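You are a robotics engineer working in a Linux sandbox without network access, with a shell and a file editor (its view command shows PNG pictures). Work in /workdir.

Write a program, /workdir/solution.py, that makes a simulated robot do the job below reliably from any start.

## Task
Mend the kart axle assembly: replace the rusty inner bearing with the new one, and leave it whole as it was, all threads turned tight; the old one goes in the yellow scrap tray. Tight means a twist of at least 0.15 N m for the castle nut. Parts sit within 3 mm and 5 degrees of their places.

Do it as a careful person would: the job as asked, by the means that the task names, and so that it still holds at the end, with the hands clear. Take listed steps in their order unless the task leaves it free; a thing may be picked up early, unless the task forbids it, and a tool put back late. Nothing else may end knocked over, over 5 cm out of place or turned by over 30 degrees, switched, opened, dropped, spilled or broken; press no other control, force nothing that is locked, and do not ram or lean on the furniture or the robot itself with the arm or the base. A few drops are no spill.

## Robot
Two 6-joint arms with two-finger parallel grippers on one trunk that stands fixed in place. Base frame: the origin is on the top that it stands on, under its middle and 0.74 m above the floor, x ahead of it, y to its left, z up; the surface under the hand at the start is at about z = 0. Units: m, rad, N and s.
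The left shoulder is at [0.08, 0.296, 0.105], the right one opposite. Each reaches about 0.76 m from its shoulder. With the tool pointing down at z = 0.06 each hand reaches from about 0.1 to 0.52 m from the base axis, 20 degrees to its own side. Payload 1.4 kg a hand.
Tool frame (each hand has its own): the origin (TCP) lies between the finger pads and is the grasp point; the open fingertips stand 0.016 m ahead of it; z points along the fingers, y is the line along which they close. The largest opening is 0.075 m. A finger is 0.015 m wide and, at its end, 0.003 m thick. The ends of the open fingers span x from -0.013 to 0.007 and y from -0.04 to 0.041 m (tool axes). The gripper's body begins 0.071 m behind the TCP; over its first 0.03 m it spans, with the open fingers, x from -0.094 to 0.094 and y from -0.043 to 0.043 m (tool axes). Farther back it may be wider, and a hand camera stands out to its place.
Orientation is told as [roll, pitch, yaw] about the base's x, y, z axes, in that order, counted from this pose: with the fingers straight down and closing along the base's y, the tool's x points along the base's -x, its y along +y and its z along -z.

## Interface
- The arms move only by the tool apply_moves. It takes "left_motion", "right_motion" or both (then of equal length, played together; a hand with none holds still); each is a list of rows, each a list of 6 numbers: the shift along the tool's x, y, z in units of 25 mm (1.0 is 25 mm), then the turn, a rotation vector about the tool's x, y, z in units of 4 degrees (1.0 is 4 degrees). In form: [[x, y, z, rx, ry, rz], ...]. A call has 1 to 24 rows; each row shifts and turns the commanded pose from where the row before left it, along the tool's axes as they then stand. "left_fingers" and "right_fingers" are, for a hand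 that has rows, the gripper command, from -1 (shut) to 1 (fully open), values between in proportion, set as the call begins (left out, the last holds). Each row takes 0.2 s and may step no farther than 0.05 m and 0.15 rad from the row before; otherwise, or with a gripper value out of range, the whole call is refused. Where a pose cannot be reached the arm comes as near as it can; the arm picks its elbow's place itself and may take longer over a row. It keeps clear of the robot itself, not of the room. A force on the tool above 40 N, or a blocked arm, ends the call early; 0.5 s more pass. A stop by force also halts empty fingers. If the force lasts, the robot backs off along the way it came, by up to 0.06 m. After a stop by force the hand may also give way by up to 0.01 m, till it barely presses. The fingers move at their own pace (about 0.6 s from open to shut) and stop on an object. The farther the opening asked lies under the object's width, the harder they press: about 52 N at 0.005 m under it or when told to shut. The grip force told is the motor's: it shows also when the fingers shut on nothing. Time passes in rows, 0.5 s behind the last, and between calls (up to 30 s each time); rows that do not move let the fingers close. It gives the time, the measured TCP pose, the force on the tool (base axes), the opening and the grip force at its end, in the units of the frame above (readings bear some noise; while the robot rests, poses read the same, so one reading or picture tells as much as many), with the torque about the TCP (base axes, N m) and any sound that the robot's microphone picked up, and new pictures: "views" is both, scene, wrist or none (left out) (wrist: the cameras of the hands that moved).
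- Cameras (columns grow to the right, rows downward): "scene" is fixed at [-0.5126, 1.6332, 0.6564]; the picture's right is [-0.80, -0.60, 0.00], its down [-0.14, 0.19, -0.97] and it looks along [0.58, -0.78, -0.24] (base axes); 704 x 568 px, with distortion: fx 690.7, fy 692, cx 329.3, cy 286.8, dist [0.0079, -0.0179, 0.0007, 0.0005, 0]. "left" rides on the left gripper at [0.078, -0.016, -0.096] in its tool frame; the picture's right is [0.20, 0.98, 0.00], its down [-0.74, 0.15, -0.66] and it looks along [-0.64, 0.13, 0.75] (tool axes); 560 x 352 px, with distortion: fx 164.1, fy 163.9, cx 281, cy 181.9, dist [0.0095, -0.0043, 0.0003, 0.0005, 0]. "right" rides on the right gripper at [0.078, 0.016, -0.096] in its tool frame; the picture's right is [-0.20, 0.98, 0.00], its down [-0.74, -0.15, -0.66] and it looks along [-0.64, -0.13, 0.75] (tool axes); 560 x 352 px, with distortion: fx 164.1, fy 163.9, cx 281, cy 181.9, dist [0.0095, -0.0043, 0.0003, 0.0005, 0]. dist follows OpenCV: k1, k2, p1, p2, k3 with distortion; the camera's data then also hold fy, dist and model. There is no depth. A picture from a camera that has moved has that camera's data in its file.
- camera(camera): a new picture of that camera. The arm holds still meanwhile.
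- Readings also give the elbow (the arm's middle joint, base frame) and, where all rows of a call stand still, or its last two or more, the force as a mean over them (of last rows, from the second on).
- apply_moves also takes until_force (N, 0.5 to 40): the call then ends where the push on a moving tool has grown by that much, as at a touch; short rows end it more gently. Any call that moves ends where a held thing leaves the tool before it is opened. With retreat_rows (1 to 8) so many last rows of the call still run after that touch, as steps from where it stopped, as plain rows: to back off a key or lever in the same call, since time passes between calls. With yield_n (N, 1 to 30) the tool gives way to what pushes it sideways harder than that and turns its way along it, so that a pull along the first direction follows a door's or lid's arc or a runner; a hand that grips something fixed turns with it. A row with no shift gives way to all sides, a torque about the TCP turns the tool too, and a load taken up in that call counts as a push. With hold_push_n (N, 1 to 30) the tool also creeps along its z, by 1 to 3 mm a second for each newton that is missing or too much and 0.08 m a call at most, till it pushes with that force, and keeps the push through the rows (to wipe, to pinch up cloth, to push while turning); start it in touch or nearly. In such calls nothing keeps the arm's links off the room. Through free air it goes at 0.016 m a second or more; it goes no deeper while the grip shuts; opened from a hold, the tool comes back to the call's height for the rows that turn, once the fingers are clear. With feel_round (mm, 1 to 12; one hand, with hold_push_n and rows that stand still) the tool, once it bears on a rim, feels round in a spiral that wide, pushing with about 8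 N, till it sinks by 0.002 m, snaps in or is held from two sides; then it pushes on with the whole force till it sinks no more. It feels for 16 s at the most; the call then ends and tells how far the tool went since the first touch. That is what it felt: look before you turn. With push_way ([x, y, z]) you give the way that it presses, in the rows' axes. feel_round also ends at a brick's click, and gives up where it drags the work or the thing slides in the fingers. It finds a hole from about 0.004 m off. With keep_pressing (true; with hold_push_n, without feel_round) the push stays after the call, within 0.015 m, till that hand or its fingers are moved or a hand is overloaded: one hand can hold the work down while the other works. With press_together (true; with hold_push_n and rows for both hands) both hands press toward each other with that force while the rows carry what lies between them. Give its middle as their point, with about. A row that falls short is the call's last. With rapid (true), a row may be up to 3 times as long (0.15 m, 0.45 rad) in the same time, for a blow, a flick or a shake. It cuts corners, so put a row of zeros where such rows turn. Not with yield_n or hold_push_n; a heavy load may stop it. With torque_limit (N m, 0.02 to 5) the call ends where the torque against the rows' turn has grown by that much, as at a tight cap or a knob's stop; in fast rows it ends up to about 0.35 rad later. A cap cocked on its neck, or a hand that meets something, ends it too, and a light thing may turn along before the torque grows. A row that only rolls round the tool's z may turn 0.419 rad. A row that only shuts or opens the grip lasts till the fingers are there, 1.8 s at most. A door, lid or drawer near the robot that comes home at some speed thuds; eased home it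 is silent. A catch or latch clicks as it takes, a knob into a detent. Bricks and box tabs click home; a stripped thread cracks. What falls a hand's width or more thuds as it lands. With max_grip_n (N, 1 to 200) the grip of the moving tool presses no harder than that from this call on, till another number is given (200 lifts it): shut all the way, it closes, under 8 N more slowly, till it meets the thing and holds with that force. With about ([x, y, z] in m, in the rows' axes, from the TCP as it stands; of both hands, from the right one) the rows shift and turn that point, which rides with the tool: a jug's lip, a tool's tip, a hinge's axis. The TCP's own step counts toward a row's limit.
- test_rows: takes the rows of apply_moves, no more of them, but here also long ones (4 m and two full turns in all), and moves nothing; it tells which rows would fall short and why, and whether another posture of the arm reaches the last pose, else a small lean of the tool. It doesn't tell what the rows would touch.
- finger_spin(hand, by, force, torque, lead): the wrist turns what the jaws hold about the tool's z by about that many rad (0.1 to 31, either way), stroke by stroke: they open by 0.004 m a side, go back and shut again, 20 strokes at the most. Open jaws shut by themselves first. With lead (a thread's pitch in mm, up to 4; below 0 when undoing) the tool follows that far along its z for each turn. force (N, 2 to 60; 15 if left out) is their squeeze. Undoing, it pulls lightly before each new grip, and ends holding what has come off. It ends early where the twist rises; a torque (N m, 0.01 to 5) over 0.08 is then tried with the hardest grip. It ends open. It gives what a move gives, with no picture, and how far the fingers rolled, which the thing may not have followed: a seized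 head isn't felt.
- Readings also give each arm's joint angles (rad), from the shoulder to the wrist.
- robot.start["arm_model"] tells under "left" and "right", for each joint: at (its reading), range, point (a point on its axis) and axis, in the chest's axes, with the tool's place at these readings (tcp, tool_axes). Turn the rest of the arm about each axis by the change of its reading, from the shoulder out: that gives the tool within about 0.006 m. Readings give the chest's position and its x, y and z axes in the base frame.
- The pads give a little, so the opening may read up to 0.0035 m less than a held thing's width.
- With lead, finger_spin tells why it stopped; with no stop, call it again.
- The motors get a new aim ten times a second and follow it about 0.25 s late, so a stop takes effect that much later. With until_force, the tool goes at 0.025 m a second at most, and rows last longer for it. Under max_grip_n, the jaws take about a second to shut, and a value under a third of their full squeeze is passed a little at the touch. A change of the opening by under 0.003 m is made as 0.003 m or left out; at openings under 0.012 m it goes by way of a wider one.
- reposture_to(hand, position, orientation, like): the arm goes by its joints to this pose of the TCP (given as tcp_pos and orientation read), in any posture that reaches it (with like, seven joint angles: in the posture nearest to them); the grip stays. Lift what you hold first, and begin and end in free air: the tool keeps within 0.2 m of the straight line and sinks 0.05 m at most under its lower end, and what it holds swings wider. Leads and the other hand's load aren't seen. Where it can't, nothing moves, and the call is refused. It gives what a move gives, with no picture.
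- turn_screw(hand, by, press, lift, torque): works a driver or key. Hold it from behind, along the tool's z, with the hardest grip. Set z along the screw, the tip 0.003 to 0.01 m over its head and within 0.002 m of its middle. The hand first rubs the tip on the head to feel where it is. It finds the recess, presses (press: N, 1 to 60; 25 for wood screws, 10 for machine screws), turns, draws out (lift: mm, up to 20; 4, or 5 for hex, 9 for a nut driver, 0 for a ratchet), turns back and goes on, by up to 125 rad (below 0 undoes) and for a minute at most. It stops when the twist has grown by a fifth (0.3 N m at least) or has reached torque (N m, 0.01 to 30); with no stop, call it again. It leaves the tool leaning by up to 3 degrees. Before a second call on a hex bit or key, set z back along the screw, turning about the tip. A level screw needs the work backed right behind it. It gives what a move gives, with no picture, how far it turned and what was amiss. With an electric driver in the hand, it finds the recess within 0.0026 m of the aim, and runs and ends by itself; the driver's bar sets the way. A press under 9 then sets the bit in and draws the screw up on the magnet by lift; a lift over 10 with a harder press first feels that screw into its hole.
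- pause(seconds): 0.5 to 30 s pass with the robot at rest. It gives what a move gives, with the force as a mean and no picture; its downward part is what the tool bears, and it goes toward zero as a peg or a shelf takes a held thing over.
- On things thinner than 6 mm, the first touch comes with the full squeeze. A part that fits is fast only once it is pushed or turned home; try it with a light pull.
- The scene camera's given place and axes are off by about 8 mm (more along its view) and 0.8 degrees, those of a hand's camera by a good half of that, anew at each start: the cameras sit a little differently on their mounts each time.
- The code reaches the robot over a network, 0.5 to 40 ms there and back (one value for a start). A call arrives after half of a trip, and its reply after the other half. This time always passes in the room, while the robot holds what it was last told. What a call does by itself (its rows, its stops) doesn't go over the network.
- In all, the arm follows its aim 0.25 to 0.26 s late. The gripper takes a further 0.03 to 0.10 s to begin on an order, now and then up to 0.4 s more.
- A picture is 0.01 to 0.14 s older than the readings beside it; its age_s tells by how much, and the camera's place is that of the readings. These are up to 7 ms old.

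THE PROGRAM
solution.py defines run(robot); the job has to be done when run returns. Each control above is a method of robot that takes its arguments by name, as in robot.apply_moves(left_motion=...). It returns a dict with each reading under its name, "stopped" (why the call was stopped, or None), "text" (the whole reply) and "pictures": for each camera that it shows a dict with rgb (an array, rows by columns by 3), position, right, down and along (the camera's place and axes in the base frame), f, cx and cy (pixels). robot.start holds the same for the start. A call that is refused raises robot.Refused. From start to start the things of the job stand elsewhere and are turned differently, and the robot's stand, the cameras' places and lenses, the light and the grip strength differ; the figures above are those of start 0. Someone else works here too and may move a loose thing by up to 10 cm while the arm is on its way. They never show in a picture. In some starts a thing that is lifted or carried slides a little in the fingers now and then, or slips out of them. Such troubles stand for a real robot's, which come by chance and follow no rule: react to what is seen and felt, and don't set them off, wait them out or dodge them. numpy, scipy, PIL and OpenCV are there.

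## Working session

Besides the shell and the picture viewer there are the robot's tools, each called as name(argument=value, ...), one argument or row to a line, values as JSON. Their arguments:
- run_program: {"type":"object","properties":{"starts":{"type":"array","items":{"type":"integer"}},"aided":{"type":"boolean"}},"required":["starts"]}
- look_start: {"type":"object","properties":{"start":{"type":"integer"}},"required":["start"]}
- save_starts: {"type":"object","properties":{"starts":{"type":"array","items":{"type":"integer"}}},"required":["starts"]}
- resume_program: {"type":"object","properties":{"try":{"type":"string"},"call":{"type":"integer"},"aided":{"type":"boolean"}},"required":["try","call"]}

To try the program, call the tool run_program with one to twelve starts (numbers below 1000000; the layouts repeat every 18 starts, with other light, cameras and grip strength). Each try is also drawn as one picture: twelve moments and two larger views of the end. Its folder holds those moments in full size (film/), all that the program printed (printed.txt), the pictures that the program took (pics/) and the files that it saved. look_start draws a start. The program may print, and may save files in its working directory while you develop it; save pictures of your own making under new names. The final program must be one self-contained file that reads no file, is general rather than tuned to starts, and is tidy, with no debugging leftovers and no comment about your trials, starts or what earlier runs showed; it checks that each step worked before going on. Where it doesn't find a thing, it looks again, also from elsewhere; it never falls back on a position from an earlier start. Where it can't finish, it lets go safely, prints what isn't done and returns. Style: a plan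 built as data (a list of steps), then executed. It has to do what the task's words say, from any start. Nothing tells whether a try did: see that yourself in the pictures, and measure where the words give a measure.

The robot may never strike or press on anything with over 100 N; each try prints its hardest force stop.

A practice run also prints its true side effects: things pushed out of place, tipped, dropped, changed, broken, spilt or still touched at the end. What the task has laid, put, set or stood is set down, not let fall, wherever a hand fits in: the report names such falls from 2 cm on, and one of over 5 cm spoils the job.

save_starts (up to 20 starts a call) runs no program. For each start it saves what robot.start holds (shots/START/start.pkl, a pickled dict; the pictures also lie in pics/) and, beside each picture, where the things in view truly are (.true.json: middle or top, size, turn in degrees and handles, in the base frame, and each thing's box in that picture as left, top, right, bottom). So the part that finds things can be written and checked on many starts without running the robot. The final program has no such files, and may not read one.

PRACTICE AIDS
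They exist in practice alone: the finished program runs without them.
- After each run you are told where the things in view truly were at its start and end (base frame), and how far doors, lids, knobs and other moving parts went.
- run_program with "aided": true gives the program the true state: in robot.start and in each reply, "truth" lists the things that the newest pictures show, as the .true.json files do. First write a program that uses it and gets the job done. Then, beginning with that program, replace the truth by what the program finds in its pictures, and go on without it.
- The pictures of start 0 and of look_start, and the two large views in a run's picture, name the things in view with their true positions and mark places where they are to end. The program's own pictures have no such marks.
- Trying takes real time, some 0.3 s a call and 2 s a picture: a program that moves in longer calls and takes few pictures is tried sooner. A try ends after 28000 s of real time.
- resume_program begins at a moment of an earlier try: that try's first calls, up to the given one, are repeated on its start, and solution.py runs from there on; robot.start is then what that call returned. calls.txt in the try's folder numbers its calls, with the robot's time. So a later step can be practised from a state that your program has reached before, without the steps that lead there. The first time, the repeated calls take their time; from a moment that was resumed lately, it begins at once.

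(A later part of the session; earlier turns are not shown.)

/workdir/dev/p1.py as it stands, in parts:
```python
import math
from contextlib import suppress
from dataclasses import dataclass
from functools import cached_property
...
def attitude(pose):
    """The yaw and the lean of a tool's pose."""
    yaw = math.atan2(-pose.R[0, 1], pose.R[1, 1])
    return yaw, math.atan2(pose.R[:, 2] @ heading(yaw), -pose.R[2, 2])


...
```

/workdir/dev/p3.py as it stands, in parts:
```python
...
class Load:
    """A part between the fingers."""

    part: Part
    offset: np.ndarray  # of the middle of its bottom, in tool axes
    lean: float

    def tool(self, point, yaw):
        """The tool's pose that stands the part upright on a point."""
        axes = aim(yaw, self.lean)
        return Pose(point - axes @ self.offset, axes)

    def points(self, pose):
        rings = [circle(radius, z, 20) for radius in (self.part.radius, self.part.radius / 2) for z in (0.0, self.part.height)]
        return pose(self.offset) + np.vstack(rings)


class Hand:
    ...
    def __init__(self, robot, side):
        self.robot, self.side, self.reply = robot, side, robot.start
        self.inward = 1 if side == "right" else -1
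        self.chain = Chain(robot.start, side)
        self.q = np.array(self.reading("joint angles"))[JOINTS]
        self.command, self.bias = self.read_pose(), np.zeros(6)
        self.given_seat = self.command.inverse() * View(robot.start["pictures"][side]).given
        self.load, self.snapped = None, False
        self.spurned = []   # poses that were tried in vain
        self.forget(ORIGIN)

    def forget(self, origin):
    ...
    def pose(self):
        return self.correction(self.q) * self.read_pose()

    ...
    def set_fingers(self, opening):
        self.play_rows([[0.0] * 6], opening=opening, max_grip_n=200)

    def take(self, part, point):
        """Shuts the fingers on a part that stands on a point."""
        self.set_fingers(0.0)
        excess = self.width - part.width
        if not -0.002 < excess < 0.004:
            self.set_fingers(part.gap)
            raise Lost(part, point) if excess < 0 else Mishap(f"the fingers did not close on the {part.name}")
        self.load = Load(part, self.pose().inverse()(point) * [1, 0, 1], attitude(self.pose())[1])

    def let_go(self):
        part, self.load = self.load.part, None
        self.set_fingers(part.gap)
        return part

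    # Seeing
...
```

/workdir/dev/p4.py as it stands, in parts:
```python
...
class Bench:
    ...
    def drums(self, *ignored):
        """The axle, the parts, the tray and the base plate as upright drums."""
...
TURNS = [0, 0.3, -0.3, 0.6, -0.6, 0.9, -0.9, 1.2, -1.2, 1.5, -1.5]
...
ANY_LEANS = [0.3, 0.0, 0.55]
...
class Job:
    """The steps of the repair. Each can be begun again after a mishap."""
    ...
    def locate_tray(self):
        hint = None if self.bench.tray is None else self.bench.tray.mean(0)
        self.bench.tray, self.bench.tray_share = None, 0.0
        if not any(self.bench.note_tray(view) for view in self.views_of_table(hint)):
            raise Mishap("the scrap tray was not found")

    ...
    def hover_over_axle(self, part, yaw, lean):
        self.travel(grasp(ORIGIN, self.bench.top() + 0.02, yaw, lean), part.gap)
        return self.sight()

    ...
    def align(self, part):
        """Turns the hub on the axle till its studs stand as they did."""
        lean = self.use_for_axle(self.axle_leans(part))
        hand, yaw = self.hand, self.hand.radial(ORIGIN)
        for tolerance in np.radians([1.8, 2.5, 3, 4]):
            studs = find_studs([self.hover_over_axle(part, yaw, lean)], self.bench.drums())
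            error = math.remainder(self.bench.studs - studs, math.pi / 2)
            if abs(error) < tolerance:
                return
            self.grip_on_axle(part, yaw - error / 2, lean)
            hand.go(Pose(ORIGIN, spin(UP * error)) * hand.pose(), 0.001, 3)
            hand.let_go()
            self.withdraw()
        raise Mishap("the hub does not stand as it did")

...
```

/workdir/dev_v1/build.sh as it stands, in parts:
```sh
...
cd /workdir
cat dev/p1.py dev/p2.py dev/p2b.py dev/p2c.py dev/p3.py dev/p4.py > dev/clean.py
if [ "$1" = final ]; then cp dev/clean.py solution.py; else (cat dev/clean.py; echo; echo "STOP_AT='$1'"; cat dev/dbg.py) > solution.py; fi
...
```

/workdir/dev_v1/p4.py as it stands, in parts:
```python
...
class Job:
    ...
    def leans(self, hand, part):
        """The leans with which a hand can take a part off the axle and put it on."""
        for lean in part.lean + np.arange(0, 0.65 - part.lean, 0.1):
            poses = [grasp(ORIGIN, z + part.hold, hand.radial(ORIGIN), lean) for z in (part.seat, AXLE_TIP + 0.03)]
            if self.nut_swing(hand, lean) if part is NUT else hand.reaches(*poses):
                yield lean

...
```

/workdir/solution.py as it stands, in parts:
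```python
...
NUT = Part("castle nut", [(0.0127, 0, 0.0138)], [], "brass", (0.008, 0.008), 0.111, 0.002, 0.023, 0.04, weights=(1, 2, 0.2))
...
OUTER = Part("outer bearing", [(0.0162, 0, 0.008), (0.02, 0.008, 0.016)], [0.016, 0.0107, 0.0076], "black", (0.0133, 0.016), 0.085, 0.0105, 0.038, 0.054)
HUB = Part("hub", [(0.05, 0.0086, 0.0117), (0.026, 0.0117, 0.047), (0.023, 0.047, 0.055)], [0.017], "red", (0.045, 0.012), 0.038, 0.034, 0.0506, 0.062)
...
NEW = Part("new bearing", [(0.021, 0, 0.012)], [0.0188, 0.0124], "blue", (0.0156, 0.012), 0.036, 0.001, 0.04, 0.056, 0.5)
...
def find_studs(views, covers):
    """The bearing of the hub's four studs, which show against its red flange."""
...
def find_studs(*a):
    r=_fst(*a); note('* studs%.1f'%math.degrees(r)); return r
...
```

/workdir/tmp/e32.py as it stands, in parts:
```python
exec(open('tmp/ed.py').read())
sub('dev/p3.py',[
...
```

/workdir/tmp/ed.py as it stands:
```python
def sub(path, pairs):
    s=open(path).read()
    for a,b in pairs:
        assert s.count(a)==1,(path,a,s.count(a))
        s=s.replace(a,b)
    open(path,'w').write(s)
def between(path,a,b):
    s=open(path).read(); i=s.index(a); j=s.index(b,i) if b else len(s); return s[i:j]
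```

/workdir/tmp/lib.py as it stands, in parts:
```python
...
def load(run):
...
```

```bash
cd /workdir && sed -n '/===== screw/,$p' runs/025_start37/trace.txt | sed -n '28,125p' | cut -c1-150
```

```text
520 r picture
521 r 649.0 at [  1.1  -0.4 163.9] [119.8  17. ] lag [ 0.3  1.2 -1. ] [-0.4  0.1 -0.2] F [3.4, 4.0, 2.9] Tz -0.08 w 23.1 rows 3 
522 r 649.9 at [  0.9  -1.2 150.9] [119.6  17. ] lag [-0.8  1.1 -2.1] [-0.6  0.3 -0.2] F [2.1, 2.1, 1.6] Tz -0.01 w 23.1 rows 2 
523 r 650.7 at [  0.7  -0.8 149.5] [120.1  17.2] lag [ 0.1  0.8 -1.6] [-0.7  0.3 -0.3] F [1.7, 2.5, 0.4] Tz 0.0 w 23.1 rows 1 
524 r 651.4 at [ -0.2  -1.7 148.4] [120.2  17.3] lag [-0.6  0.2 -2.1] [-0.8  0.4 -0.1] F [1.5, 2.4, 0.8] Tz -0.03 w 23.1 rows 1 
525 r 652.1 at [  1.7  -1.6 148.6] [120.   17.4] lag [-0.   0.5 -2. ] [-0.7  0.3 -0. ] F [2.4, 2.9, 1.2] Tz -0.06 w 23.1 rows 1 
526 r 652.8 at [  1.7  -1.6 148.6] [120.   17.4] lag [ 0.6  0.3 -2.1] [-0.6  0.2 -0. ] F [1.0, 2.1, 0.4] Tz -0.07 w 23.1 rows 1 
527 r 653.5 at [  1.   -2.1 148.4] [120.   17.4] lag [ 0.3 -0.1 -2.4] [-0.5  0.1  0.1] F [2.5, 2.8, 1.8] Tz 0.02 w 23.1 rows 1 
528 r 654.5 at [  1.8  -1.8 143.4] [120.   17.4] lag [ 0.8  0.5 -1.2] [-0.5  0.1  0.1] F [2.2, 3.5, 3.6] Tz 0.0 w 23.1 rows 2 
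529 r 655.4 at [  1.1  -1.6 143.1] [120.   17.7] lag [1.1 0.4 5.1] [ 0.3 -0.6  0.1] F [2.9, 1.1, 5.5] Tz 0.03 w 23.1 rows 2 
530 r 656.3 at [  0.9  -1.7 142.8] [120.   17.9] lag [ 1.3  0.1 11.1] [ 0.8 -1.1 -0. ] F [1.7, 0.4, 8.1] Tz 0.01 w 23.1 rows 2 
531 r 657.0 at [  1.   -1.8 143.2] [120.   17.9] lag [ 1.2 -0.2  1.1] [ 0.6 -0.9 -0. ] F [-2.7, -3.0, -1.3] Tz 0.02 w 23.1 rows 1 
#   = lower P[  0.9  -1.5 131.7][120.   17.4] -> 0.0111
532 r 662.5 at [  1.   -2.2 142.7] [120.2  18.3] lag [-3.9 -1.4  5.5] [ 0.7 -0.1 -0. ] F [-3.6, -3.1, 1.3] Tz 0.0 w 23.1 rows 24 
533 r 668.0 at [  5.1  -4.2 142.8] [119.9  18.4] lag [-4.2 -2.6  5.3] [ 0.5  0.3 -0. ] F [-4.0, -4.4, -0.2] Tz -0.01 w 23.1 rows 24 
534 r 673.4 at [  8.3  -3.4 142.6] [120.   18.8] lag [-4.3 -1.9  5.2] [0.9 0.5 0.1] F [-3.3, -2.6, 0.9] Tz 0.04 w 23.1 rows 24 
535 r 674.1 at [  8.2  -3.5 143.2] [119.8  18.5] lag [0.2 0.3 0.8] [0.7 0.3 0.1] F [0.4, -1.6, 0.4] Tz 0.0 w 23.1 rows 1 
#   = feel_round [  0.    0.  125.1] 2.0944 -> False
536 r 675.5 at [ -0.4  -1.7 160.2] [119.9  17.8] lag [-0.3 -0.2 -4.4] [-0.2  0.5 -0.1] F [-0.1, -1.7, -2.8] Tz 0.03 w 23.1 rows 4 
# !! screw_on  Mishap('the castle nut does not go on')
# !!!! screw castle nut Mishap('the castle nut does not go on')
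# > recover the castle nut does not go on
537 r 676.2 at [ -0.5  -1.6 160.3] [119.9  18. ] lag [ 0.8  0.1 -4.7] [-0.4  0.2  0.1] F [0.1, -1.2, -1.9] Tz 0.04 w 23.1 rows 1 
# > park 
#   = is_allowed P[-60.6  98.4  77.7][69.4 17.4] P[-60.6  98.4  17.7][69.4 17.4] -> True
#   = free_spot  -> ([-60. 100.   0.],1.2114)
# >> set_down [-60. 100.   0.] 1.2114
538 r 680.7 at [-60.3  97.9  62.7] [69.7 17.8] lag [ 0.6 -0.4  5.4] [0.5 0.2 0.3] F [1.3, 1.0, 1.7] Tz 0.05 w 23.1 rows 15 
539 r 681.6 at [-59.9  99.2  49.2] [69.7 17.7] lag [1.  0.9 4.9] [0.4 0.2 0.3] F [-0.8, -0.7, 2.3] Tz 0.02 w 23.1 rows 2 
540 r 682.4 at [-60.4  97.   39.1] [69.4 17.4] lag [ 0.9 -0.8  2.3] [0.4 0.3 0.2] F [-1.3, -3.7, -0.5] Tz -0.03 w 23.1 rows 1 
541 r 683.3 at [-60.7  98.3  34.6] [69.4 17.5] lag [0.6 0.6 4.5] [0.5 0.2 0.2] F [1.0, 0.8, 2.0] Tz 0.03 w 23.1 rows 2 
542 r 684.2 at [-60.7  98.8  27.5] [69.4 17.4] lag [0.5 1.  3.3] [0.4 0.3 0.2] F [1.2, 2.5, 1.2] Tz 0.04 w 23.1 rows 2 
543 r 685.1 at [-60.4  98.2  22. ] [69.4 17.4] lag [0.8 0.6 3.9] [0.4 0.3 0.2] F [-0.9, -0.2, 2.2] Tz 0.01 w 23.1 rows 2 
544 r 686.1 at [-60.5  98.5  19.1] [69.4 17.5] lag [0.8 0.9 7. ] [0.5 0.2 0.2] F [-0.3, -0.6, 3.0] Tz 0.04 w 23.1 rows 2 
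545 r 687.0 at [-60.6  98.5  18.7] [69.4 17.4] lag [ 0.9  0.9 12.5] [0.4 0.3 0.2] F [-0.1, 0.6, 7.6] Tz 0.02 w 23.1 rows 2 
546 r 687.7 at [-60.4  98.4  19.5] [69.4 17.5] lag [0.9 0.8 0.8] [0.5 0.2 0.2] F [-0.5, 0.3, -1.4] Tz 0.05 w 23.1 rows 1 
#   = lower P[-60.6  98.4   7.7][69.4 17.4] -> 0.011
547 r 688.6 at [-60.   98.1  19.5] [69.1 17.4] lag [1.3 0.5 0.8] [ 0.3 -0.1 -0.1] F [0.1, -0.1, 0.3] Tz 0.04 w 40.0 rows 1 
548 r 690.0 at [-61.2  96.7  65.9] [69.3 16.3] lag [ 0.5 -1.  -5.8] [-0.6  0.6  0.3] F [-0.3, -0.4, -1.6] Tz 0.01 w 40.0 rows 4 
549 r picture
#   find castle nut view 549 hint [-59.8 100.    0. ] -> [-58.2  99.9   0. ] 0.73
# > pick_up castle nut rl
# >> lift castle nut rl
#   = is_allowed P[-60.5  98.3  79.2][69.4 17.4] P[-60.5  98.3  19.2][69.4 17.4] -> True
#   = choose_grip castle nut [-59.8 100.    0. ] rl -> (right,1.2114,0.3028)
550 r 691.9 at [-60.9  96.4  73.1] [69.2 16.3] lag [-0.1 -2.1 -4.1] [-1.1  0.2 -0.2] F [0.6, -0.4, -1.3] Tz 0.0 w 40.0 rows 3 
551 r picture
#   find castle nut view 551 hint [-59.8 100.    0. ] -> [-58.2  99.8   0. ] 0.72
# >>> close_on castle nut [-59.8 100.    0. ] 1.2114 0.3028
552 r 693.5 at [-60.1  99.5  46.7] [69.1 17.9] lag [0.6 1.3 5.1] [ 0.4 -0.4 -0.3] F [-1.1, 0.1, 1.8] Tz 0.0 w 40.0 rows 4 
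553 r 694.2 at [-60.2  98.4  37.7] [69.5 17.5] lag [0.6 1.  4.5] [ 0.5 -0.3 -0.2] F [-1.0, -0.6, 2.1] Tz -0.01 w 40.0 rows 1 
554 r 694.9 at [-60.5  99.1  36.5] [69.5 17.5] lag [0.5 1.9 4.6] [ 0.7 -0.3 -0.2] F [-0.2, 1.1, 1.4] Tz -0.01 w 40.0 rows 1 
555 r 695.7 at [-59.7  97.5  35.1] [69.3 17.2] lag [-0.2  1.5  3.6] [ 0.5 -0.3 -0.1] F [-0.6, -2.9, 1.6] Tz 0.07 w 40.0 rows 1 
556 r 696.4 at [-60.5  98.2  35.2] [69.4 17.3] lag [1.2 0.9 3. ] [ 0.5 -0.2 -0.3] F [-0.6, 0.0, 1.5] Tz -0.01 w 40.0 rows 1 
557 r 697.3 at [-60.3  98.2  31. ] [69.4 17.4] lag [1.4 0.9 5.6] [ 0.6 -0.2 -0.3] F [-0.2, -0.1, 2.4] Tz -0.02 w 40.0 rows 2 
558 r 698.2 at [-60.2  98.3  24.7] [69.3 17.3] lag [1.6 1.1 5.3] [ 0.5 -0.2 -0.4] F [-0.4, 0.7, 1.9] Tz -0.01 w 40.0 rows 2 
559 r 699.1 at [-60.3  98.1  19.2] [69.4 17.4] lag [1.7 0.9 5.7] [ 0.6 -0.2 -0.3] F [0.7, -0.1, 0.5] Tz -0.01 w 40.0 rows 2 
560 r 700.1 at [-60.5  98.2  18.9] [69.4 17.4] lag [ 1.6  1.  11.5] [ 0.6 -0.2 -0.3] F [0.5, 1.9, 6.6] Tz -0.02 w 40.0 rows 2 
561 r 700.8 at [-60.7  97.7  19.4] [69.4 17.2] lag [1.3 0.3 0.5] [ 0.4 -0.2 -0.3] F [-0.8, -1.5, -1.1] Tz 0.0 w 40.0 rows 1 
#   = lower P[-60.5  98.3  10.2][69.4 17.4] -> 0.0087
562 r 701.5 at [-60.5  97.7  19.2] [69.4 17.2] lag [ 1.3 -0.2  0.7] [ 0.3 -0.1 -0.2] F [-1.2, -2.5, 0.1] Tz -0.01 w 40.0 rows 1 
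563 r 702.2 at [-60.4  98.1  19.5] [69.4 17.2] lag [ 1.3 -0.3  1.4] [ 0.2 -0.1 -0.3] F [1.1, 1.2, 0.5] Tz 0.02 w 40.0 rows 1 
564 r 703.0 at [-60.4  98.   19.4] [69.4 17.2] lag [ 1.4 -0.5  1.8] [ 0.2  0.1 -0.3] F [-0.2, -1.1, 0.5] Tz 0.0 w 40.0 rows 1 
565 r 703.7 at [-60.7  98.3  19.3] [69.4 17.2] lag [ 1.2 -0.5  2. ] [ 0.1  0.2 -0.3] F [-0.6, -1.5, 0.3] Tz 0.02 w 40.0 rows 1 
566 r 704.6 at [-60.5  98.5  19.4] [69.4 17.4] lag [ 1.4 -0.3  2.1] [ 0.2  0.1 -0.3] F [0.7, 0.1, 0.2] Tz 0.01 w 23.1 rows 1 
567 r 705.8 at [-61.7  96.3  35.1] [69.4 16.2] lag [-0.  -2.8 -8. ] [-0.9  0.4 -0.3] F [0.2, -1.7, -2.7] Tz 0.0 w 23.1 rows 3 
#   = lift castle nut rl -> True
# > screw_on 
568 r 710.0 at [  0.3   0.3 164.1] [119.9  16.9] lag [ 0.3  1.  -4.8] [-0.6  0.3 -0.4] F [0.7, 1.6, -1.0] Tz 0.02 w 23.1 rows 16 
569 r picture
570 r 711.1 at [  0.5  -1.1 164. ] [119.8  17.1] lag [-0.4  0.6 -1.7] [-0.4  0.2 -0.2] F [1.9, 3.1, 1.9] Tz -0.01 w 23.1 rows 3 
571 r 712.1 at [  0.7  -1.2 151.9] [119.8  17. ] lag [-0.2  0.4 -1.8] [-0.5  0.2 -0.2] F [3.5, 4.3, 2.5] Tz -0.01 w 23.1 rows 2 
572 r 712.8 at [  1.   -1.5 149. ] [119.8  17. ] lag [-0.   0.2 -2.2] [-0.9  0.3 -0.3] F [1.1, -0.3, -0.3] Tz 0.04 w 23.1 rows 1 
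573 r 713.7 at [  1.1  -1.5 143.8] [119.8  17.1] lag [ 0.1  0.3 -1.5] [-0.7  0.1 -0.4] F [2.8, 1.4, 2.0] Tz -0.01 w 23.1 rows 2 
574 r 714.7 at [  1.2  -1.8 143.3] [119.8  17.3] lag [-0.1  0.5  4.3] [-0.4 -0.1 -0.2] F [2.0, 2.3, 6.9] Tz -0.04 w 23.1 rows 2 
575 r 715.6 at [  0.7  -1.6 143.1] [119.9  17.6] lag [ 0.8 -0.3 10.4] [ 0.3 -0.7 -0.4] F [1.7, 1.6, 8.3] Tz -0.06 w 23.1 rows 2 
576 r 716.3 at [ -0.4  -2.9 143. ] [120.1  17.4] lag [-1.2 -1.3  0.1] [-0.2 -0.2 -0. ] F [0.6, 0.1, -0.6] Tz 0.01 w 23.1 rows 1 
#   = lower P[  0.9  -1.5 131.7][120.   17.4] -> 0.0114
577 r 721.9 at [ -0.4  -3.6 138. ] [120.5  18. ] lag [-7.6 -1.9 -0. ] [-0.1  0.9  0.4] F [-5.3, -4.6, -4.1] Tz -0.04 w 23.1 rows 24 
578 r 722.6 at [ -0.8  -3.6 138.4] [120.2  18. ] lag [-1.1  0.8  0.2] [-0.1  0.7  0.4] F [2.6, 2.4, 2.4] Tz 0.1 w 23.1 rows 1 
#   = feel_round [  0.    0.  125.4] 2.0944 -> True
579 r 723.5 at [ -1.4  -3.2 138.1] [119.8  18.2] lag [-0.   0.3  5.9] [ 0.4  0.4 -0.3] F [3.0, 1.8, 6.9] Tz 0.0 w 23.1 rows 2 
580 r 724.4 at [ -1.6  -3.2 137.4] [119.8  18.5] lag [-0.   0.3 11.6] [ 1.1 -0.2 -0.4] F [3.1, 2.0, 9.1] Tz 0.01 w 23.1 rows 2 
581 r 725.2 at [ -1.7  -3.2 137.8] [119.8  18.4] lag [-0.4  0.2  0.7] [ 0.9 -0.  -0.5] F [-3.0, -2.4, -3.6] Tz -0.08 w 23.1 rows 1 
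#   = lower P[ -1.   -3.5 131.7][120.   17.4] -> 0.0057
582 r 728.8 at [ -1.1  -0.4 137.3] [ 0.7 17.9] lag [-0.2  0.6  3.4] [ 0.6 -0.5  0.7] F [-1.2, -2.8, 0.3] Tz 0.08 w 23.1 rows 15 
583 r 729.5 at [ -1.2  -0.2 137.4] [ 0.8 17.7] lag [0.5 0.2 2. ] [ 0.6 -0.2 -0. ] F [-2.0, -3.5, -1.5] Tz -0.02 w 23.1 rows 1 
584 r 730.4 at [ -1.1  -0.2 137.5] [ 0.8 17.7] lag [0.6 0.2 2.1] [ 0.6 -0.2 -0. ] F [-0.9, -1.5, -0.4] Tz -0.02 w 40.0 rows 1 
585 r 734.1 at [ -1.   -2.1 136.1] [120.1  17.5] lag [-1.3 -0.9  0.6] [-0.1 -0.1 -0.2] F [-3.8, -3.1, -3.4] Tz -0.07 w 40.0 rows 15 
586 r 734.9 at [  1.6  -1.7 135.7] [120.2  17.4] lag [-1.3 -0.1  0.5] [ 0.  -0.3  0.1] F [-1.0, 0.6, 0.1] Tz -0.09 w 40.0 rows 1 
587 r 735.8 at [ -0.5  -3.4 135.4] [120.1  17.4] lag [-3.7 -1.6 -0.1] [-0.3  0.3  0.1] F [-2.0, -1.1, 0.4] Tz -0.01 w 23.1 rows 1 
588 r 740.2 at [ -1.6   0.2 135.1] [ 0.3 17. ] lag [-2.3  0.8  1.8] [0.8 0.2 0.5] F [0.3, 0.1, 3.4] Tz 0.11 w 23.1 rows 15 
589 r 740.9 at [ -1.6   0.4 135. ] [ 0.3 16.9] lag [-1.6  0.3  0.3] [0.7 0.4 0. ] F [-1.2, -3.3, 0.1] Tz 0.03 w 23.1 rows 1 
590 r 741.9 at [ -1.3   0.1 135.2] [ 0.4 17.4] lag [-1.3  0.   0.5] [ 0.4 -0.1  0.1] F [-1.2, -2.4, -0.7] Tz 0.03 w 40.0 rows 1 
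591 r 745.6 at [  0.7  -0.7 134.5] [120.   17.4] lag [-1.2  0.1 -0.2] [ 0.  -0.3 -0.2] F [0.6, -0.3, 0.0] Tz -0.08 w 40.0 rows 15 
592 r 746.4 at [  1.3  -3.9 135.2] [119.8  17.3] lag [-1.8 -1.5 -0.3] [-0.2 -0.2 -0.2] F [-2.7, -2.1, -2.7] Tz -0.03 w 40.0 rows 1 
593 r 747.1 at [  1.8  -1.7 136.3] [119.8  17.6] lag [-0.9 -1.3  0.9] [ 0.  -0.1 -0.3] F [-0.5, 0.7, -0.7] Tz -0.07 w 40.0 rows 1 
594 r 748.0 at [ -0.1  -4.1 136.1] [119.9  17.5] lag [-3.4 -3.2  0.4] [-0.4  0.5 -0.1] F [-1.9, -0.4, -0.4] Tz -0.02 w 23.1 rows 1 
```

```bash
cd /workdir && cat > tmp/e33.py <<'EOF'
exec(open('tmp/ed.py').read())
sub('dev/p3.py',[
('''    lean: float

    def tool''','''    yaw: float          # of the tool as it gripped
    lean: float

    def tool'''),
('''        self.spurned = []   # poses that were tried in vain
''','''        self.spurned = []   # poses that were tried in vain
        self.turned = defaultdict(float)    # how far it has turned each part about the upright
'''),
('* [1, 0, 1], attitude(self.pose())[1])','* [1, 0, 1], *attitude(self.pose()))'),
('''        part, self.load = self.load.part, None
        self.set_fingers(part.gap)
        return part
''','''        load, self.load = self.load, None
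        self.turned[load.part] += math.remainder(attitude(self.pose())[0] - load.yaw, math.tau)
        self.set_fingers(load.part.gap)
        return load.part
'''),
])
sub('dev/p1.py',[('import math\n','import math\nfrom collections import defaultdict\n')])
sub('dev/p4.py',[
('''        """Turns the hub on the axle till its studs stand as they did."""''','''        """Turns the hub back on the axle till its studs stand as they did."""'''),
('''        for tolerance in np.radians([1.8, 2.5, 3, 4]):
            studs = find_studs([self.hover_over_axle(part, yaw, lean)], self.bench.drums())
            error = math.remainder(self.bench.studs - studs, math.pi / 2)
''','''        for tolerance in np.radians([1.8, 2.2, 2.6, 3, 3.5, 4]):
            studs = find_studs([self.hover_over_axle(part, yaw, lean)], self.bench.drums())
            turned = sum(other.turned[part] for other in self.hands)
            error = np.clip(math.remainder(self.bench.studs + turned - studs, math.pi / 2) - turned, -0.7, 0.7)
'''),
('''        self.bench.tray, self.bench.tray_share = None, 0.0
        if not any''','''        self.bench.tray_share = 0.0
        if not any'''),
])
EOF
python3 tmp/e33.py && cat > dev/x4.py <<'EOF'

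# forced: the first choice of grip for each part on the table finds no room; the hub is taken with a large turn
_cg=Job.choose_grip; _denied=set()
def _cg2(self,part,point,leans,*ignored):
    if not ignored and part not in _denied:
        _denied.add(part); print('deny',part.name,f'#{_N[0]}'); 
        if part in (NEW,NUT,OUTER): _only[0]=self.hands[1]
        return None
    if _only[0] and len(leans)==2 and leans[self.hands[0]] is ANY_LEANS:
        g=_cg(self,part,point,{_only[0]:ANY_LEANS},*ignored)
        if g: return g
    if not(len(leans)==2 and leans[self.hands[0]] is ANY_LEANS): _only[0]=None
    if part is HUB:
        keep=TURNS[:]; TURNS.reverse(); self.bench.laid.pop(part,None)
        try: return _cg(self,part,point,leans,*ignored)
        finally: TURNS[:]=keep
    return _cg(self,part,point,leans,*ignored)
_only=[None]
Job.choose_grip=_cg2
EOF
dev/build.sh "" && cat dev/x4.py >> solution.py && python3 -m py_compile solution.py
```

```text
1669 dev/clean.py
```

run_program(
  starts=[48,49,50,51,52,53],
  aided=true,
)

```text
start 48: the program ran to its end; ended at 1415 s after 1146 calls; force stops 0; side effects: none; picture: runs/026_start48/film.png
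truly, at the start (base frame, m): new bearing middle [0.349, 0.128, 0.006], turned -52.0 degrees; kart hub middle [0.215, 0.03, 0.066], turned -90.0 degrees; dust cap middle [0.215, 0.03, 0.11], turned -90.0 degrees; yellow scrap tray top [0.32, 0.25, 0.004], turned -90.0 degrees; yellow scrap tray middle [0.32, 0.25, 0.014], turned -90.0 degrees; carton leaflet middle [0.44, -0.471, 0.133], turned 0.0 degrees; kart axle leaflet middle [0.535, 0.13, 0.133], turned -82.0 degrees; motor leaflet middle [0.54, 0.491, 0.133], turned 180.0 degrees; new spark plug middle [0.238, 0.665, 0.049], turned 180.0 degrees; reed block middle [0.172, 0.665, 0.027], turned 180.0 degrees; parts block middle [0.16, 0.665, 0.013], turned 180.0 degrees
truly, at the end (base frame, m): kart hub middle [0.215, 0.03, 0.066], turned -89.0 degrees; dust cap middle [0.215, 0.03, 0.11], turned -90.0 degrees; rusty inner bearing middle [0.321, 0.251, 0.01], turned -42.0 degrees; yellow scrap tray top [0.32, 0.25, 0.004], turned -90.0 degrees; yellow scrap tray middle [0.32, 0.25, 0.014], turned -90.0 degrees; carton leaflet middle [0.44, -0.471, 0.133], turned 0.0 degrees; kart axle leaflet middle [0.535, 0.13, 0.133], turned -82.0 degrees; motor leaflet middle [0.54, 0.491, 0.133], turned 180.0 degrees
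deny new bearing #321
deny spacer #437
deny hub #508
deny outer bearing #677
[906s #729] mount outer bearing: Lost('the outer bearing is lost')
deny collar #770
deny castle nut #828
deny dust cap #1026
end 1415s calls 1115 cpu 68 [('l', True), ('r', True)]

start 49: the program ran to its end; ended at 1341 s after 1054 calls; force stops 0; side effects: none; picture: runs/026_start49/film.png
truly, at the start (base frame, m): new bearing middle [0.379, -0.145, 0.006], turned -20.0 degrees; kart hub middle [0.265, -0.02, 0.066], turned -90.0 degrees; dust cap middle [0.265, -0.02, 0.11], turned -90.0 degrees; yellow scrap tray top [0.37, 0.2, 0.004], turned -90.0 degrees; yellow scrap tray middle [0.37, 0.2, 0.014], turned -90.0 degrees; motor leaflet middle [0.59, 0.441, 0.133], turned 180.0 degrees; carton leaflet middle [0.49, -0.521, 0.133], turned 0.0 degrees; kart axle leaflet middle [0.605, 0.093, 0.133], turned -102.0 degrees; new spark plug middle [0.288, 0.615, 0.049], turned 180.0 degrees; reed block middle [0.222, 0.615, 0.027], turned 180.0 degrees; parts block middle [0.21, 0.615, 0.013], turned 180.0 degrees; small carburetor middle [0.135, 0.615, 0.064], turned 180.0 degrees; filter dish middle [0.3, 0.715, 0.006], turned 180.0 degrees
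truly, at the end (base frame, m): kart hub middle [0.265, -0.02, 0.066], turned -91.0 degrees; flanged outer bearing middle [0.265, -0.02, 0.093], turned -77.0 degrees; axle collar middle [0.265, -0.02, 0.106], turned -91.0 degrees; castle nut middle [0.265, -0.02, 0.118], turned -91.0 degrees; dust cap middle [0.265, -0.02, 0.11], turned -90.0 degrees; rusty inner bearing middle [0.373, 0.208, 0.01], turned -86.0 degrees; yellow scrap tray top [0.37, 0.2, 0.004], turned -90.0 degrees; yellow scrap tray middle [0.37, 0.2, 0.014], turned -90.0 degrees; carton leaflet middle [0.49, -0.521, 0.133], turned 0.0 degrees; new spark plug middle [0.288, 0.615, 0.049], turned 180.0 degrees; motor leaflet middle [0.59, 0.441, 0.133], turned 180.0 degrees; reed block middle [0.222, 0.615, 0.027], turned 180.0 degrees; small carburetor middle [0.135, 0.615, 0.064], turned 180.0 degrees
deny new bearing #317
deny spacer #425
deny hub #490
[664s #503] mount hub: Lost('the hub is lost')
deny outer bearing #607
deny collar #678
deny castle nut #748
deny dust cap #952
end 1341s calls 1024 cpu 64 [('r', True), ('l', True)]

start 50: the program ran to its end; ended at 1282 s after 1044 calls; force stops 0; side effects: none; picture: runs/026_start50/film.png
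truly, at the start (base frame, m): new bearing middle [0.353, -0.287, 0.006], turned 77.0 degrees; kart hub middle [0.315, -0.12, 0.066], turned -90.0 degrees; dust cap middle [0.315, -0.12, 0.11], turned -90.0 degrees; yellow scrap tray top [0.42, 0.1, 0.004], turned -90.0 degrees; yellow scrap tray middle [0.42, 0.1, 0.014], turned -90.0 degrees; motor leaflet middle [0.64, 0.341, 0.133], turned 180.0 degrees; new spark plug middle [0.338, 0.515, 0.049], turned 180.0 degrees; kart axle leaflet middle [0.626, -0.046, 0.133], turned -98.0 degrees; reed block middle [0.272, 0.515, 0.027], turned 180.0 degrees; parts block middle [0.26, 0.515, 0.013], turned 180.0 degrees; carton leaflet middle [0.54, -0.621, 0.133], turned 0.0 degrees; small carburetor middle [0.185, 0.515, 0.064], turned 180.0 degrees; filter dish middle [0.35, 0.615, 0.006], turned 180.0 degrees
truly, at the end (base frame, m): kart hub middle [0.316, -0.12, 0.066], turned -90.0 degrees; flanged outer bearing middle [0.315, -0.12, 0.093], turned -83.0 degrees; axle collar middle [0.315, -0.12, 0.106], turned -92.0 degrees; castle nut middle [0.315, -0.12, 0.118], turned -90.0 degrees; dust cap middle [0.316, -0.12, 0.11], turned -91.0 degrees; rusty inner bearing middle [0.425, 0.103, 0.01], turned -78.0 degrees; yellow scrap tray top [0.42, 0.1, 0.004], turned -90.0 degrees; small carburetor middle [0.185, 0.515, 0.064], turned 180.0 degrees; new spark plug middle [0.338, 0.515, 0.049], turned 180.0 degrees; reed block middle [0.272, 0.515, 0.027], turned 180.0 degrees; parts block middle [0.26, 0.515, 0.013], turned 180.0 degrees; yellow scrap tray middle [0.42, 0.1, 0.014], turned -90.0 degrees
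deny new bearing #303
[449s #316] mount new bearing: Lost('the new bearing is lost')
deny spacer #361
deny hub #437
deny outer bearing #608
deny collar #692
deny castle nut #755
deny dust cap #940
end 1282s calls 1014 cpu 66 [('r', True), ('l', True)]

start 51: the program ran to its end; ended at 1401 s after 1119 calls; force stops 0; side effects: none; picture: runs/026_start51/film.png
truly, at the start (base frame, m): new bearing middle [0.283, -0.065, 0.006], turned 19.0 degrees; kart hub middle [0.265, 0.03, 0.066], turned -90.0 degrees; dust cap middle [0.265, 0.03, 0.11], turned -90.0 degrees; yellow scrap tray top [0.37, 0.25, 0.004], turned -90.0 degrees; yellow scrap tray middle [0.37, 0.25, 0.014], turned -90.0 degrees; carton leaflet middle [0.49, -0.471, 0.133], turned 0.0 degrees; kart axle leaflet middle [0.582, 0.119, 0.133], turned -89.0 degrees; motor leaflet middle [0.59, 0.491, 0.133], turned 180.0 degrees; new spark plug middle [0.288, 0.665, 0.049], turned 180.0 degrees; small returns carton front top flap middle [0.415, -0.691, 0.004], turned to 0.0 degrees (shut 90.0, open 0.0); small returns carton left top flap middle [0.38, -0.695, 0.01], turned to 0.0 degrees (shut 90.0, open 0.0); label feeder middle [0.18, -0.654, 0.038], turned 0.0 degrees; parts block middle [0.21, 0.665, 0.013], turned 180.0 degrees; small returns carton back top flap middle [0.565, -0.691, 0.013], turned to 0.0 degrees (shut 90.0, open 0.0)
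truly, at the end (base frame, m): kart hub middle [0.265, 0.029, 0.066], turned -90.0 degrees; dust cap middle [0.265, 0.029, 0.11], turned -90.0 degrees; rusty inner bearing middle [0.375, 0.25, 0.01], turned -71.0 degrees; yellow scrap tray top [0.37, 0.25, 0.004], turned -90.0 degrees; yellow scrap tray middle [0.37, 0.25, 0.014], turned -90.0 degrees; carton leaflet middle [0.49, -0.471, 0.133], turned 0.0 degrees; kart axle leaflet middle [0.582, 0.119, 0.133], turned -89.0 degrees
truly, parts that move: small returns carton front top flap turns from 90 (shut) to 0 (open) degrees: 0 at the start, 0 to 0 on the way, 0 at the end; small returns carton left top flap turns from 90 (shut) to 0 (open) degrees: 0 at the start, 0 to 0 on the way, 0 at the end; small returns carton back top flap turns from 90 (shut) to 0 (open) degrees: 0 at the start, 0 to 0 on the way, 0 at the end
[364s #247] set_aside hub: Lost('the hub is lost')
deny new bearing #327
deny spacer #436
deny hub #515
deny outer bearing #678
deny collar #745
deny castle nut #800
deny dust cap #1005
end 1401s calls 1090 cpu 67 [('l', True), ('r', True)]

start 52: the program ran to its end; ended at 1001 s after 778 calls; force stops 0; side effects: none; picture: runs/026_start52/film.png
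truly, at the start (base frame, m): kart hub middle [0.215, -0.12, 0.066], turned -90.0 degrees; dust cap middle [0.215, -0.12, 0.11], turned -90.0 degrees; yellow scrap tray top [0.32, 0.1, 0.004], turned -90.0 degrees; yellow scrap tray middle [0.32, 0.1, 0.014], turned -90.0 degrees; motor leaflet middle [0.54, 0.341, 0.133], turned 180.0 degrees; kart axle leaflet middle [0.532, -0.031, 0.133], turned -78.0 degrees; new spark plug middle [0.238, 0.515, 0.049], turned 180.0 degrees; carton leaflet middle [0.44, -0.621, 0.133], turned 0.0 degrees; reed block middle [0.172, 0.515, 0.027], turned 180.0 degrees; parts block middle [0.16, 0.515, 0.013], turned 180.0 degrees; finned cylinder middle [0.653, 0.526, 0.026], turned -174.0 degrees; small carburetor middle [0.085, 0.515, 0.064], turned 180.0 degrees; filter dish middle [0.25, 0.615, 0.006], turned 180.0 degrees
truly, at the end (base frame, m): new bearing middle [0.085, -0.146, 0.006], turned 140.0 degrees; bearing spacer tube middle [0.334, -0.12, 0.018], turned -109.0 degrees; kart hub middle [0.172, 0.06, 0.028], turned -66.0 degrees; flanged outer bearing middle [0.132, -0.02, 0.008], turned -60.0 degrees; axle collar middle [0.315, -0.203, 0.005], turned -119.0 degrees; dust cap middle [0.255, -0.242, 0.025], turned -123.0 degrees; rusty inner bearing middle [0.323, 0.106, 0.01], turned -82.0 degrees; new spark plug middle [0.238, 0.515, 0.049], turned 180.0 degrees; motor leaflet middle [0.54, 0.341, 0.133], turned 180.0 degrees; yellow scrap tray middle [0.32, 0.1, 0.014], turned -90.0 degrees; reed block middle [0.172, 0.515, 0.027], turned 180.0 degrees; parts block middle [0.16, 0.515, 0.013], turned 180.0 degrees; small carburetor middle [0.085, 0.515, 0.064], turned 180.0 degrees; kart axle leaflet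 middle [0.532, -0.031, 0.133], turned -78.0 degrees
deny new bearing #285
deny outer bearing #285
deny castle nut #285
[433s #285] mount new bearing: Mishap('no hand has room for the new bearing')
[574s #397] mount new bearing: Mishap('no hand has room for the new bearing')
[682s #488] mount new bearing: Mishap('no hand has room for the new bearing')
[786s #571] mount new bearing: Mishap('no hand has room for the new bearing')
[885s #648] mount new bearing: Mishap('no hand has room for the new bearing')
[991s #732] mount new bearing: Mishap('no hand has room for the new bearing')
Stopped: no hand has room for the new bearing. Not done: fit the new bearing; fit the spacer; fit the hub; turn the hub as it was; fit the outer bearing; fit the collar; screw the castle nut tight; press on the dust cap; take the hands clear
end 1001s calls 735 cpu 87 [('r', True), ('l', True)]

start 53: the program ran to its end; ended at 765 s after 626 calls; force stops 0; side effects: none; picture: runs/026_start53/film.png
truly, at the start (base frame, m): new bearing middle [0.417, -0.163, 0.006], turned -120.0 degrees; kart hub middle [0.315, 0.08, 0.066], turned -90.0 degrees; dust cap middle [0.315, 0.08, 0.11], turned -90.0 degrees; yellow scrap tray top [0.42, 0.3, 0.004], turned -90.0 degrees; yellow scrap tray middle [0.42, 0.3, 0.014], turned -90.0 degrees; carton leaflet middle [0.54, -0.421, 0.133], turned 0.0 degrees; kart axle leaflet middle [0.635, 0.062, 0.133], turned -84.0 degrees; motor leaflet middle [0.64, 0.541, 0.133], turned 180.0 degrees; label feeder middle [0.23, -0.604, 0.038], turned 0.0 degrees; small returns carton left top flap middle [0.43, -0.645, 0.01], turned to 0.0 degrees (shut 90.0, open 0.0); small returns carton front top flap middle [0.465,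 -0.641, 0.004], turned to 0.0 degrees (shut 90.0, open 0.0); new spark plug middle [0.338, 0.715, 0.049], turned 180.0 degrees; reed block middle [0.272, 0.715, 0.027], turned 180.0 degrees; small returns carton left wall middle [0.43, -0.73, 0.01], turned to 2.0 degrees (shut 90.0, open 0.0)
truly, at the end (base frame, m): new bearing middle [0.315, 0.08, 0.042], turned -136.0 degrees; bearing spacer tube middle [0.237, 0.155, 0.012], turned -32.0 degrees; kart hub middle [0.235, -0.079, 0.028], turned -113.0 degrees; flanged outer bearing middle [0.316, 0.201, 0.008], turned -68.0 degrees; axle collar middle [0.216, 0.021, 0.005], turned -107.0 degrees; castle nut middle [0.419, 0.141, 0.008], turned 5.0 degrees; dust cap middle [0.195, 0.081, 0.025], turned -109.0 degrees; rusty inner bearing middle [0.425, 0.301, 0.01], turned -45.0 degrees; yellow scrap tray top [0.42, 0.3, 0.004], turned -90.0 degrees; yellow scrap tray middle [0.42, 0.3, 0.014], turned -90.0 degrees; carton leaflet middle [0.54, -0.421, 0.133], turned 0.0 degrees; label feeder middle [0.23, -0.604, 0.038], turned 0.0 degrees
truly, parts that move: small returns carton left top flap turns from 90 (shut) to 0 (open) degrees: 0 at the start, 0 to 0 on the way, 0 at the end; small returns carton front top flap turns from 90 (shut) to 0 (open) degrees: 0 at the start, 0 to 0 on the way, 0 at the end; small returns carton left wall turns from 90 (shut) to 0 (open) degrees: 2 at the start, 2 to 2 on the way, 2 at the end
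deny new bearing #306
deny spacer #404
[602s #445] mount spacer: Lost('the spacer is lost')
[634s #471] mount spacer: Lost('the spacer is lost')
[680s #518] mount spacer: Lost('the spacer is lost')
[705s #544] mount spacer: Lost('the spacer is lost')
[729s #568] mount spacer: Lost('the spacer is lost')
[755s #593] mount spacer: Lost('the spacer is lost')
Stopped: the spacer is lost. Not done: fit the spacer; fit the hub; turn the hub as it was; fit the outer bearing; fit the collar; screw the castle nut tight; press on the dust cap; take the hands clear
end 765s calls 596 cpu 53 [('l', True), ('r', True)]
```

```bash
cd /workdir; grep -E '^#' runs/026_start52/trace.txt | sed -n '/===== mount new/,$p' | grep -v 'stand share' | head -60 | cut -c1-170; python3 tmp/summ.py 026_start52 | head -12 | cut -c1-220
```

```text
# ===== mount new bearing
# > pick_up new bearing rl
# >> lift new bearing rl
#   = lift new bearing rl -> False
# >> lift new bearing rl
#   = choose_grip new bearing [-224.7  188.     0. ] l -> None
#   = choose_grip new bearing [-224.7  188.     0. ] rl -> None
#   = lift new bearing rl -> False
# >> lift outer bearing rl
#   = lift outer bearing rl -> False
# >> lift castle nut rl
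#   = lift castle nut rl -> False
# !! pick_up new bearing rl Mishap('no hand has room for the new bearing')
# !!!! mount new bearing Mishap('no hand has room for the new bearing')
# > recover no hand has room for the new bearing
# > pick_up new bearing rl
# >> lift new bearing rl
#   = choose_grip new bearing [-224.7  188.     0. ] rl -> (left,-1.2718,0.6)
# >>> rest 
# >>> calibrate 
#   seat share 0.97
#   = calibrate  -> list7
#   = is_allowed P[-226.3  193.1   77.9][-72.8  34.4] P[-226.3  193.1   17.9][-72.8  34.4] -> False
#   = choose_grip new bearing [-224.7  188.     0. ] rl -> None
#   = lift new bearing rl -> False
# >> lift new bearing rl
#   = choose_grip new bearing [-224.7  188.     0. ] rl -> None
#   = lift new bearing rl -> False
# >> lift outer bearing rl
#   = choose_grip outer bearing [-80.8 100.5   0. ] rl -> (right,1.3205,0.3016)
# >>> rest 
#   = is_allowed P[-81.3  98.7  87.7][75.7 17.3] P[-81.3  98.7  27.7][75.7 17.3] -> True
#   = choose_grip outer bearing [-80.8 100.5   0. ] rl -> (right,1.3205,0.3016)
#   find outer bearing view 315 hint [-80.8 100.5   0. ] -> [-81.4 100.6   0. ] 0.77
# >>> close_on outer bearing [-80.8 100.5   0. ] 1.3205 0.3016
#   = lower P[-81.3  98.7  27.7][75.7 17.3] -> 0.0001
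#   = lift outer bearing rl -> True
# >> park 
#   = is_allowed P[-80.6  97.6  86.3][75.6 17.1] P[-80.6  97.6  26.3][75.6 17.1] -> True
#   = free_spot  -> ([-80. 100.   0.],1.3195)
# >>> set_down [-80. 100.   0.] 1.3195
#   = lower P[-80.6  97.6  16.3][75.6 17.1] -> 0.0093
#   find outer bearing view 338 hint [-79.6 100.1   0. ] -> [-80.6 100.8   0. ] 0.76
# >> lift new bearing rl
#   = choose_grip new bearing [-224.7  188.     0. ] rl -> None
#   = lift new bearing rl -> False
# >> lift new bearing rl
#   = choose_grip new bearing [-224.7  188.     0. ] rl -> None
#   = lift new bearing rl -> False
# >> lift outer bearing rl
#   = is_allowed P[-80.1  98.3  87.7][75.5 17.2] P[-80.1  98.3  27.7][75.5 17.2] -> True
#   = choose_grip outer bearing [-79.6 100.1   0. ] rl -> (right,1.3183,0.3)
#   find outer bearing view 340 hint [-79.6 100.1   0. ] -> [-80.4 100.1   0. ] 0.78
# >>> close_on outer bearing [-80.4 100.1   0. ] 1.3183 0.3
#   = lower P[-80.8  98.3  27.7][75.5 17.2] -> -0.0017
#   = lift outer bearing rl -> True
# >> park 
#   = is_allowed P[-80.7  97.1  83.9][75.6 16.9] P[-80.7  97.1  23.9][75.6 16.9] -> True
#   = free_spot  -> ([-80. 100.   0.],1.3195)
# >>> set_down [-80. 100.   0.] 1.3195
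--- 026_start52
draw_back              #0      5s 
find_assembly          #4     38s s0.99 s0.98 s0.98 s0.99 s0.8 s0.98 s0.94 studs45.0
find_supplies          #32     0s tray0.71 arr[109.9 222.9 tray0.67 arr[108.8 222.5 tray0.08 arr[ 78.2 tray0.89 arr[107. 221.7 tray0.0 None tray0.32 arr[105.5 177.8 tray0.63 arr[109.3 222.1 f- f(-225,188)0.5
set_aside dust cap     #32    29s s0.95 L0.2 spot([ 40. -120. 0.],0.289) L8.9 f(-1.8,-0.5)0.76
set_aside castle nut   #55   203s s0.64 NF NF NT spot([-120. 40. 0.],1.4323) L11.6 f(-1.6,-0.1)0.7
set_aside collar       #153   30s s0.88 L6.3 spot([100. -80. 0.],0.3696) L10.3 f(-0.6,-0.1)0.85
set_aside outer bearin #181   28s s0.93 L-1.1 spot([-80. 100. 0.],1.3205) L10.3 f(+0.5,+0.3)0.77
set_aside hub          #206   32s s0.91 L-0.1 spot([-40. 180. 0.],1.2694) L10.4 f(-1.1,+0.0)0.85
set_aside spacer       #230   31s s1.0 L-1.4 spot([120. 0. 0.],0.5783) L9.6 f(+1.5,+1.0)0.93
scrap rusty bearing    #256   35s s1.0 L-1.1 tray0.78 arr[106.2 219.8 L8.6 f(+2.8,+4.0)0.92
mount new bearing      #285  558s !!#285'no hand has room for the new bearing') s1.0 s1.0 s0.97 s1.0 s0.92 s1.0 s1.0 f(-0.6,+0.1)0.77 L0.1 spot([-80. 100. 0.],1.3195) L9.3 f(-1.0,+0.7)0.76 f(-0.8,+0.0)0.78 L-1.7 spot([-8
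```

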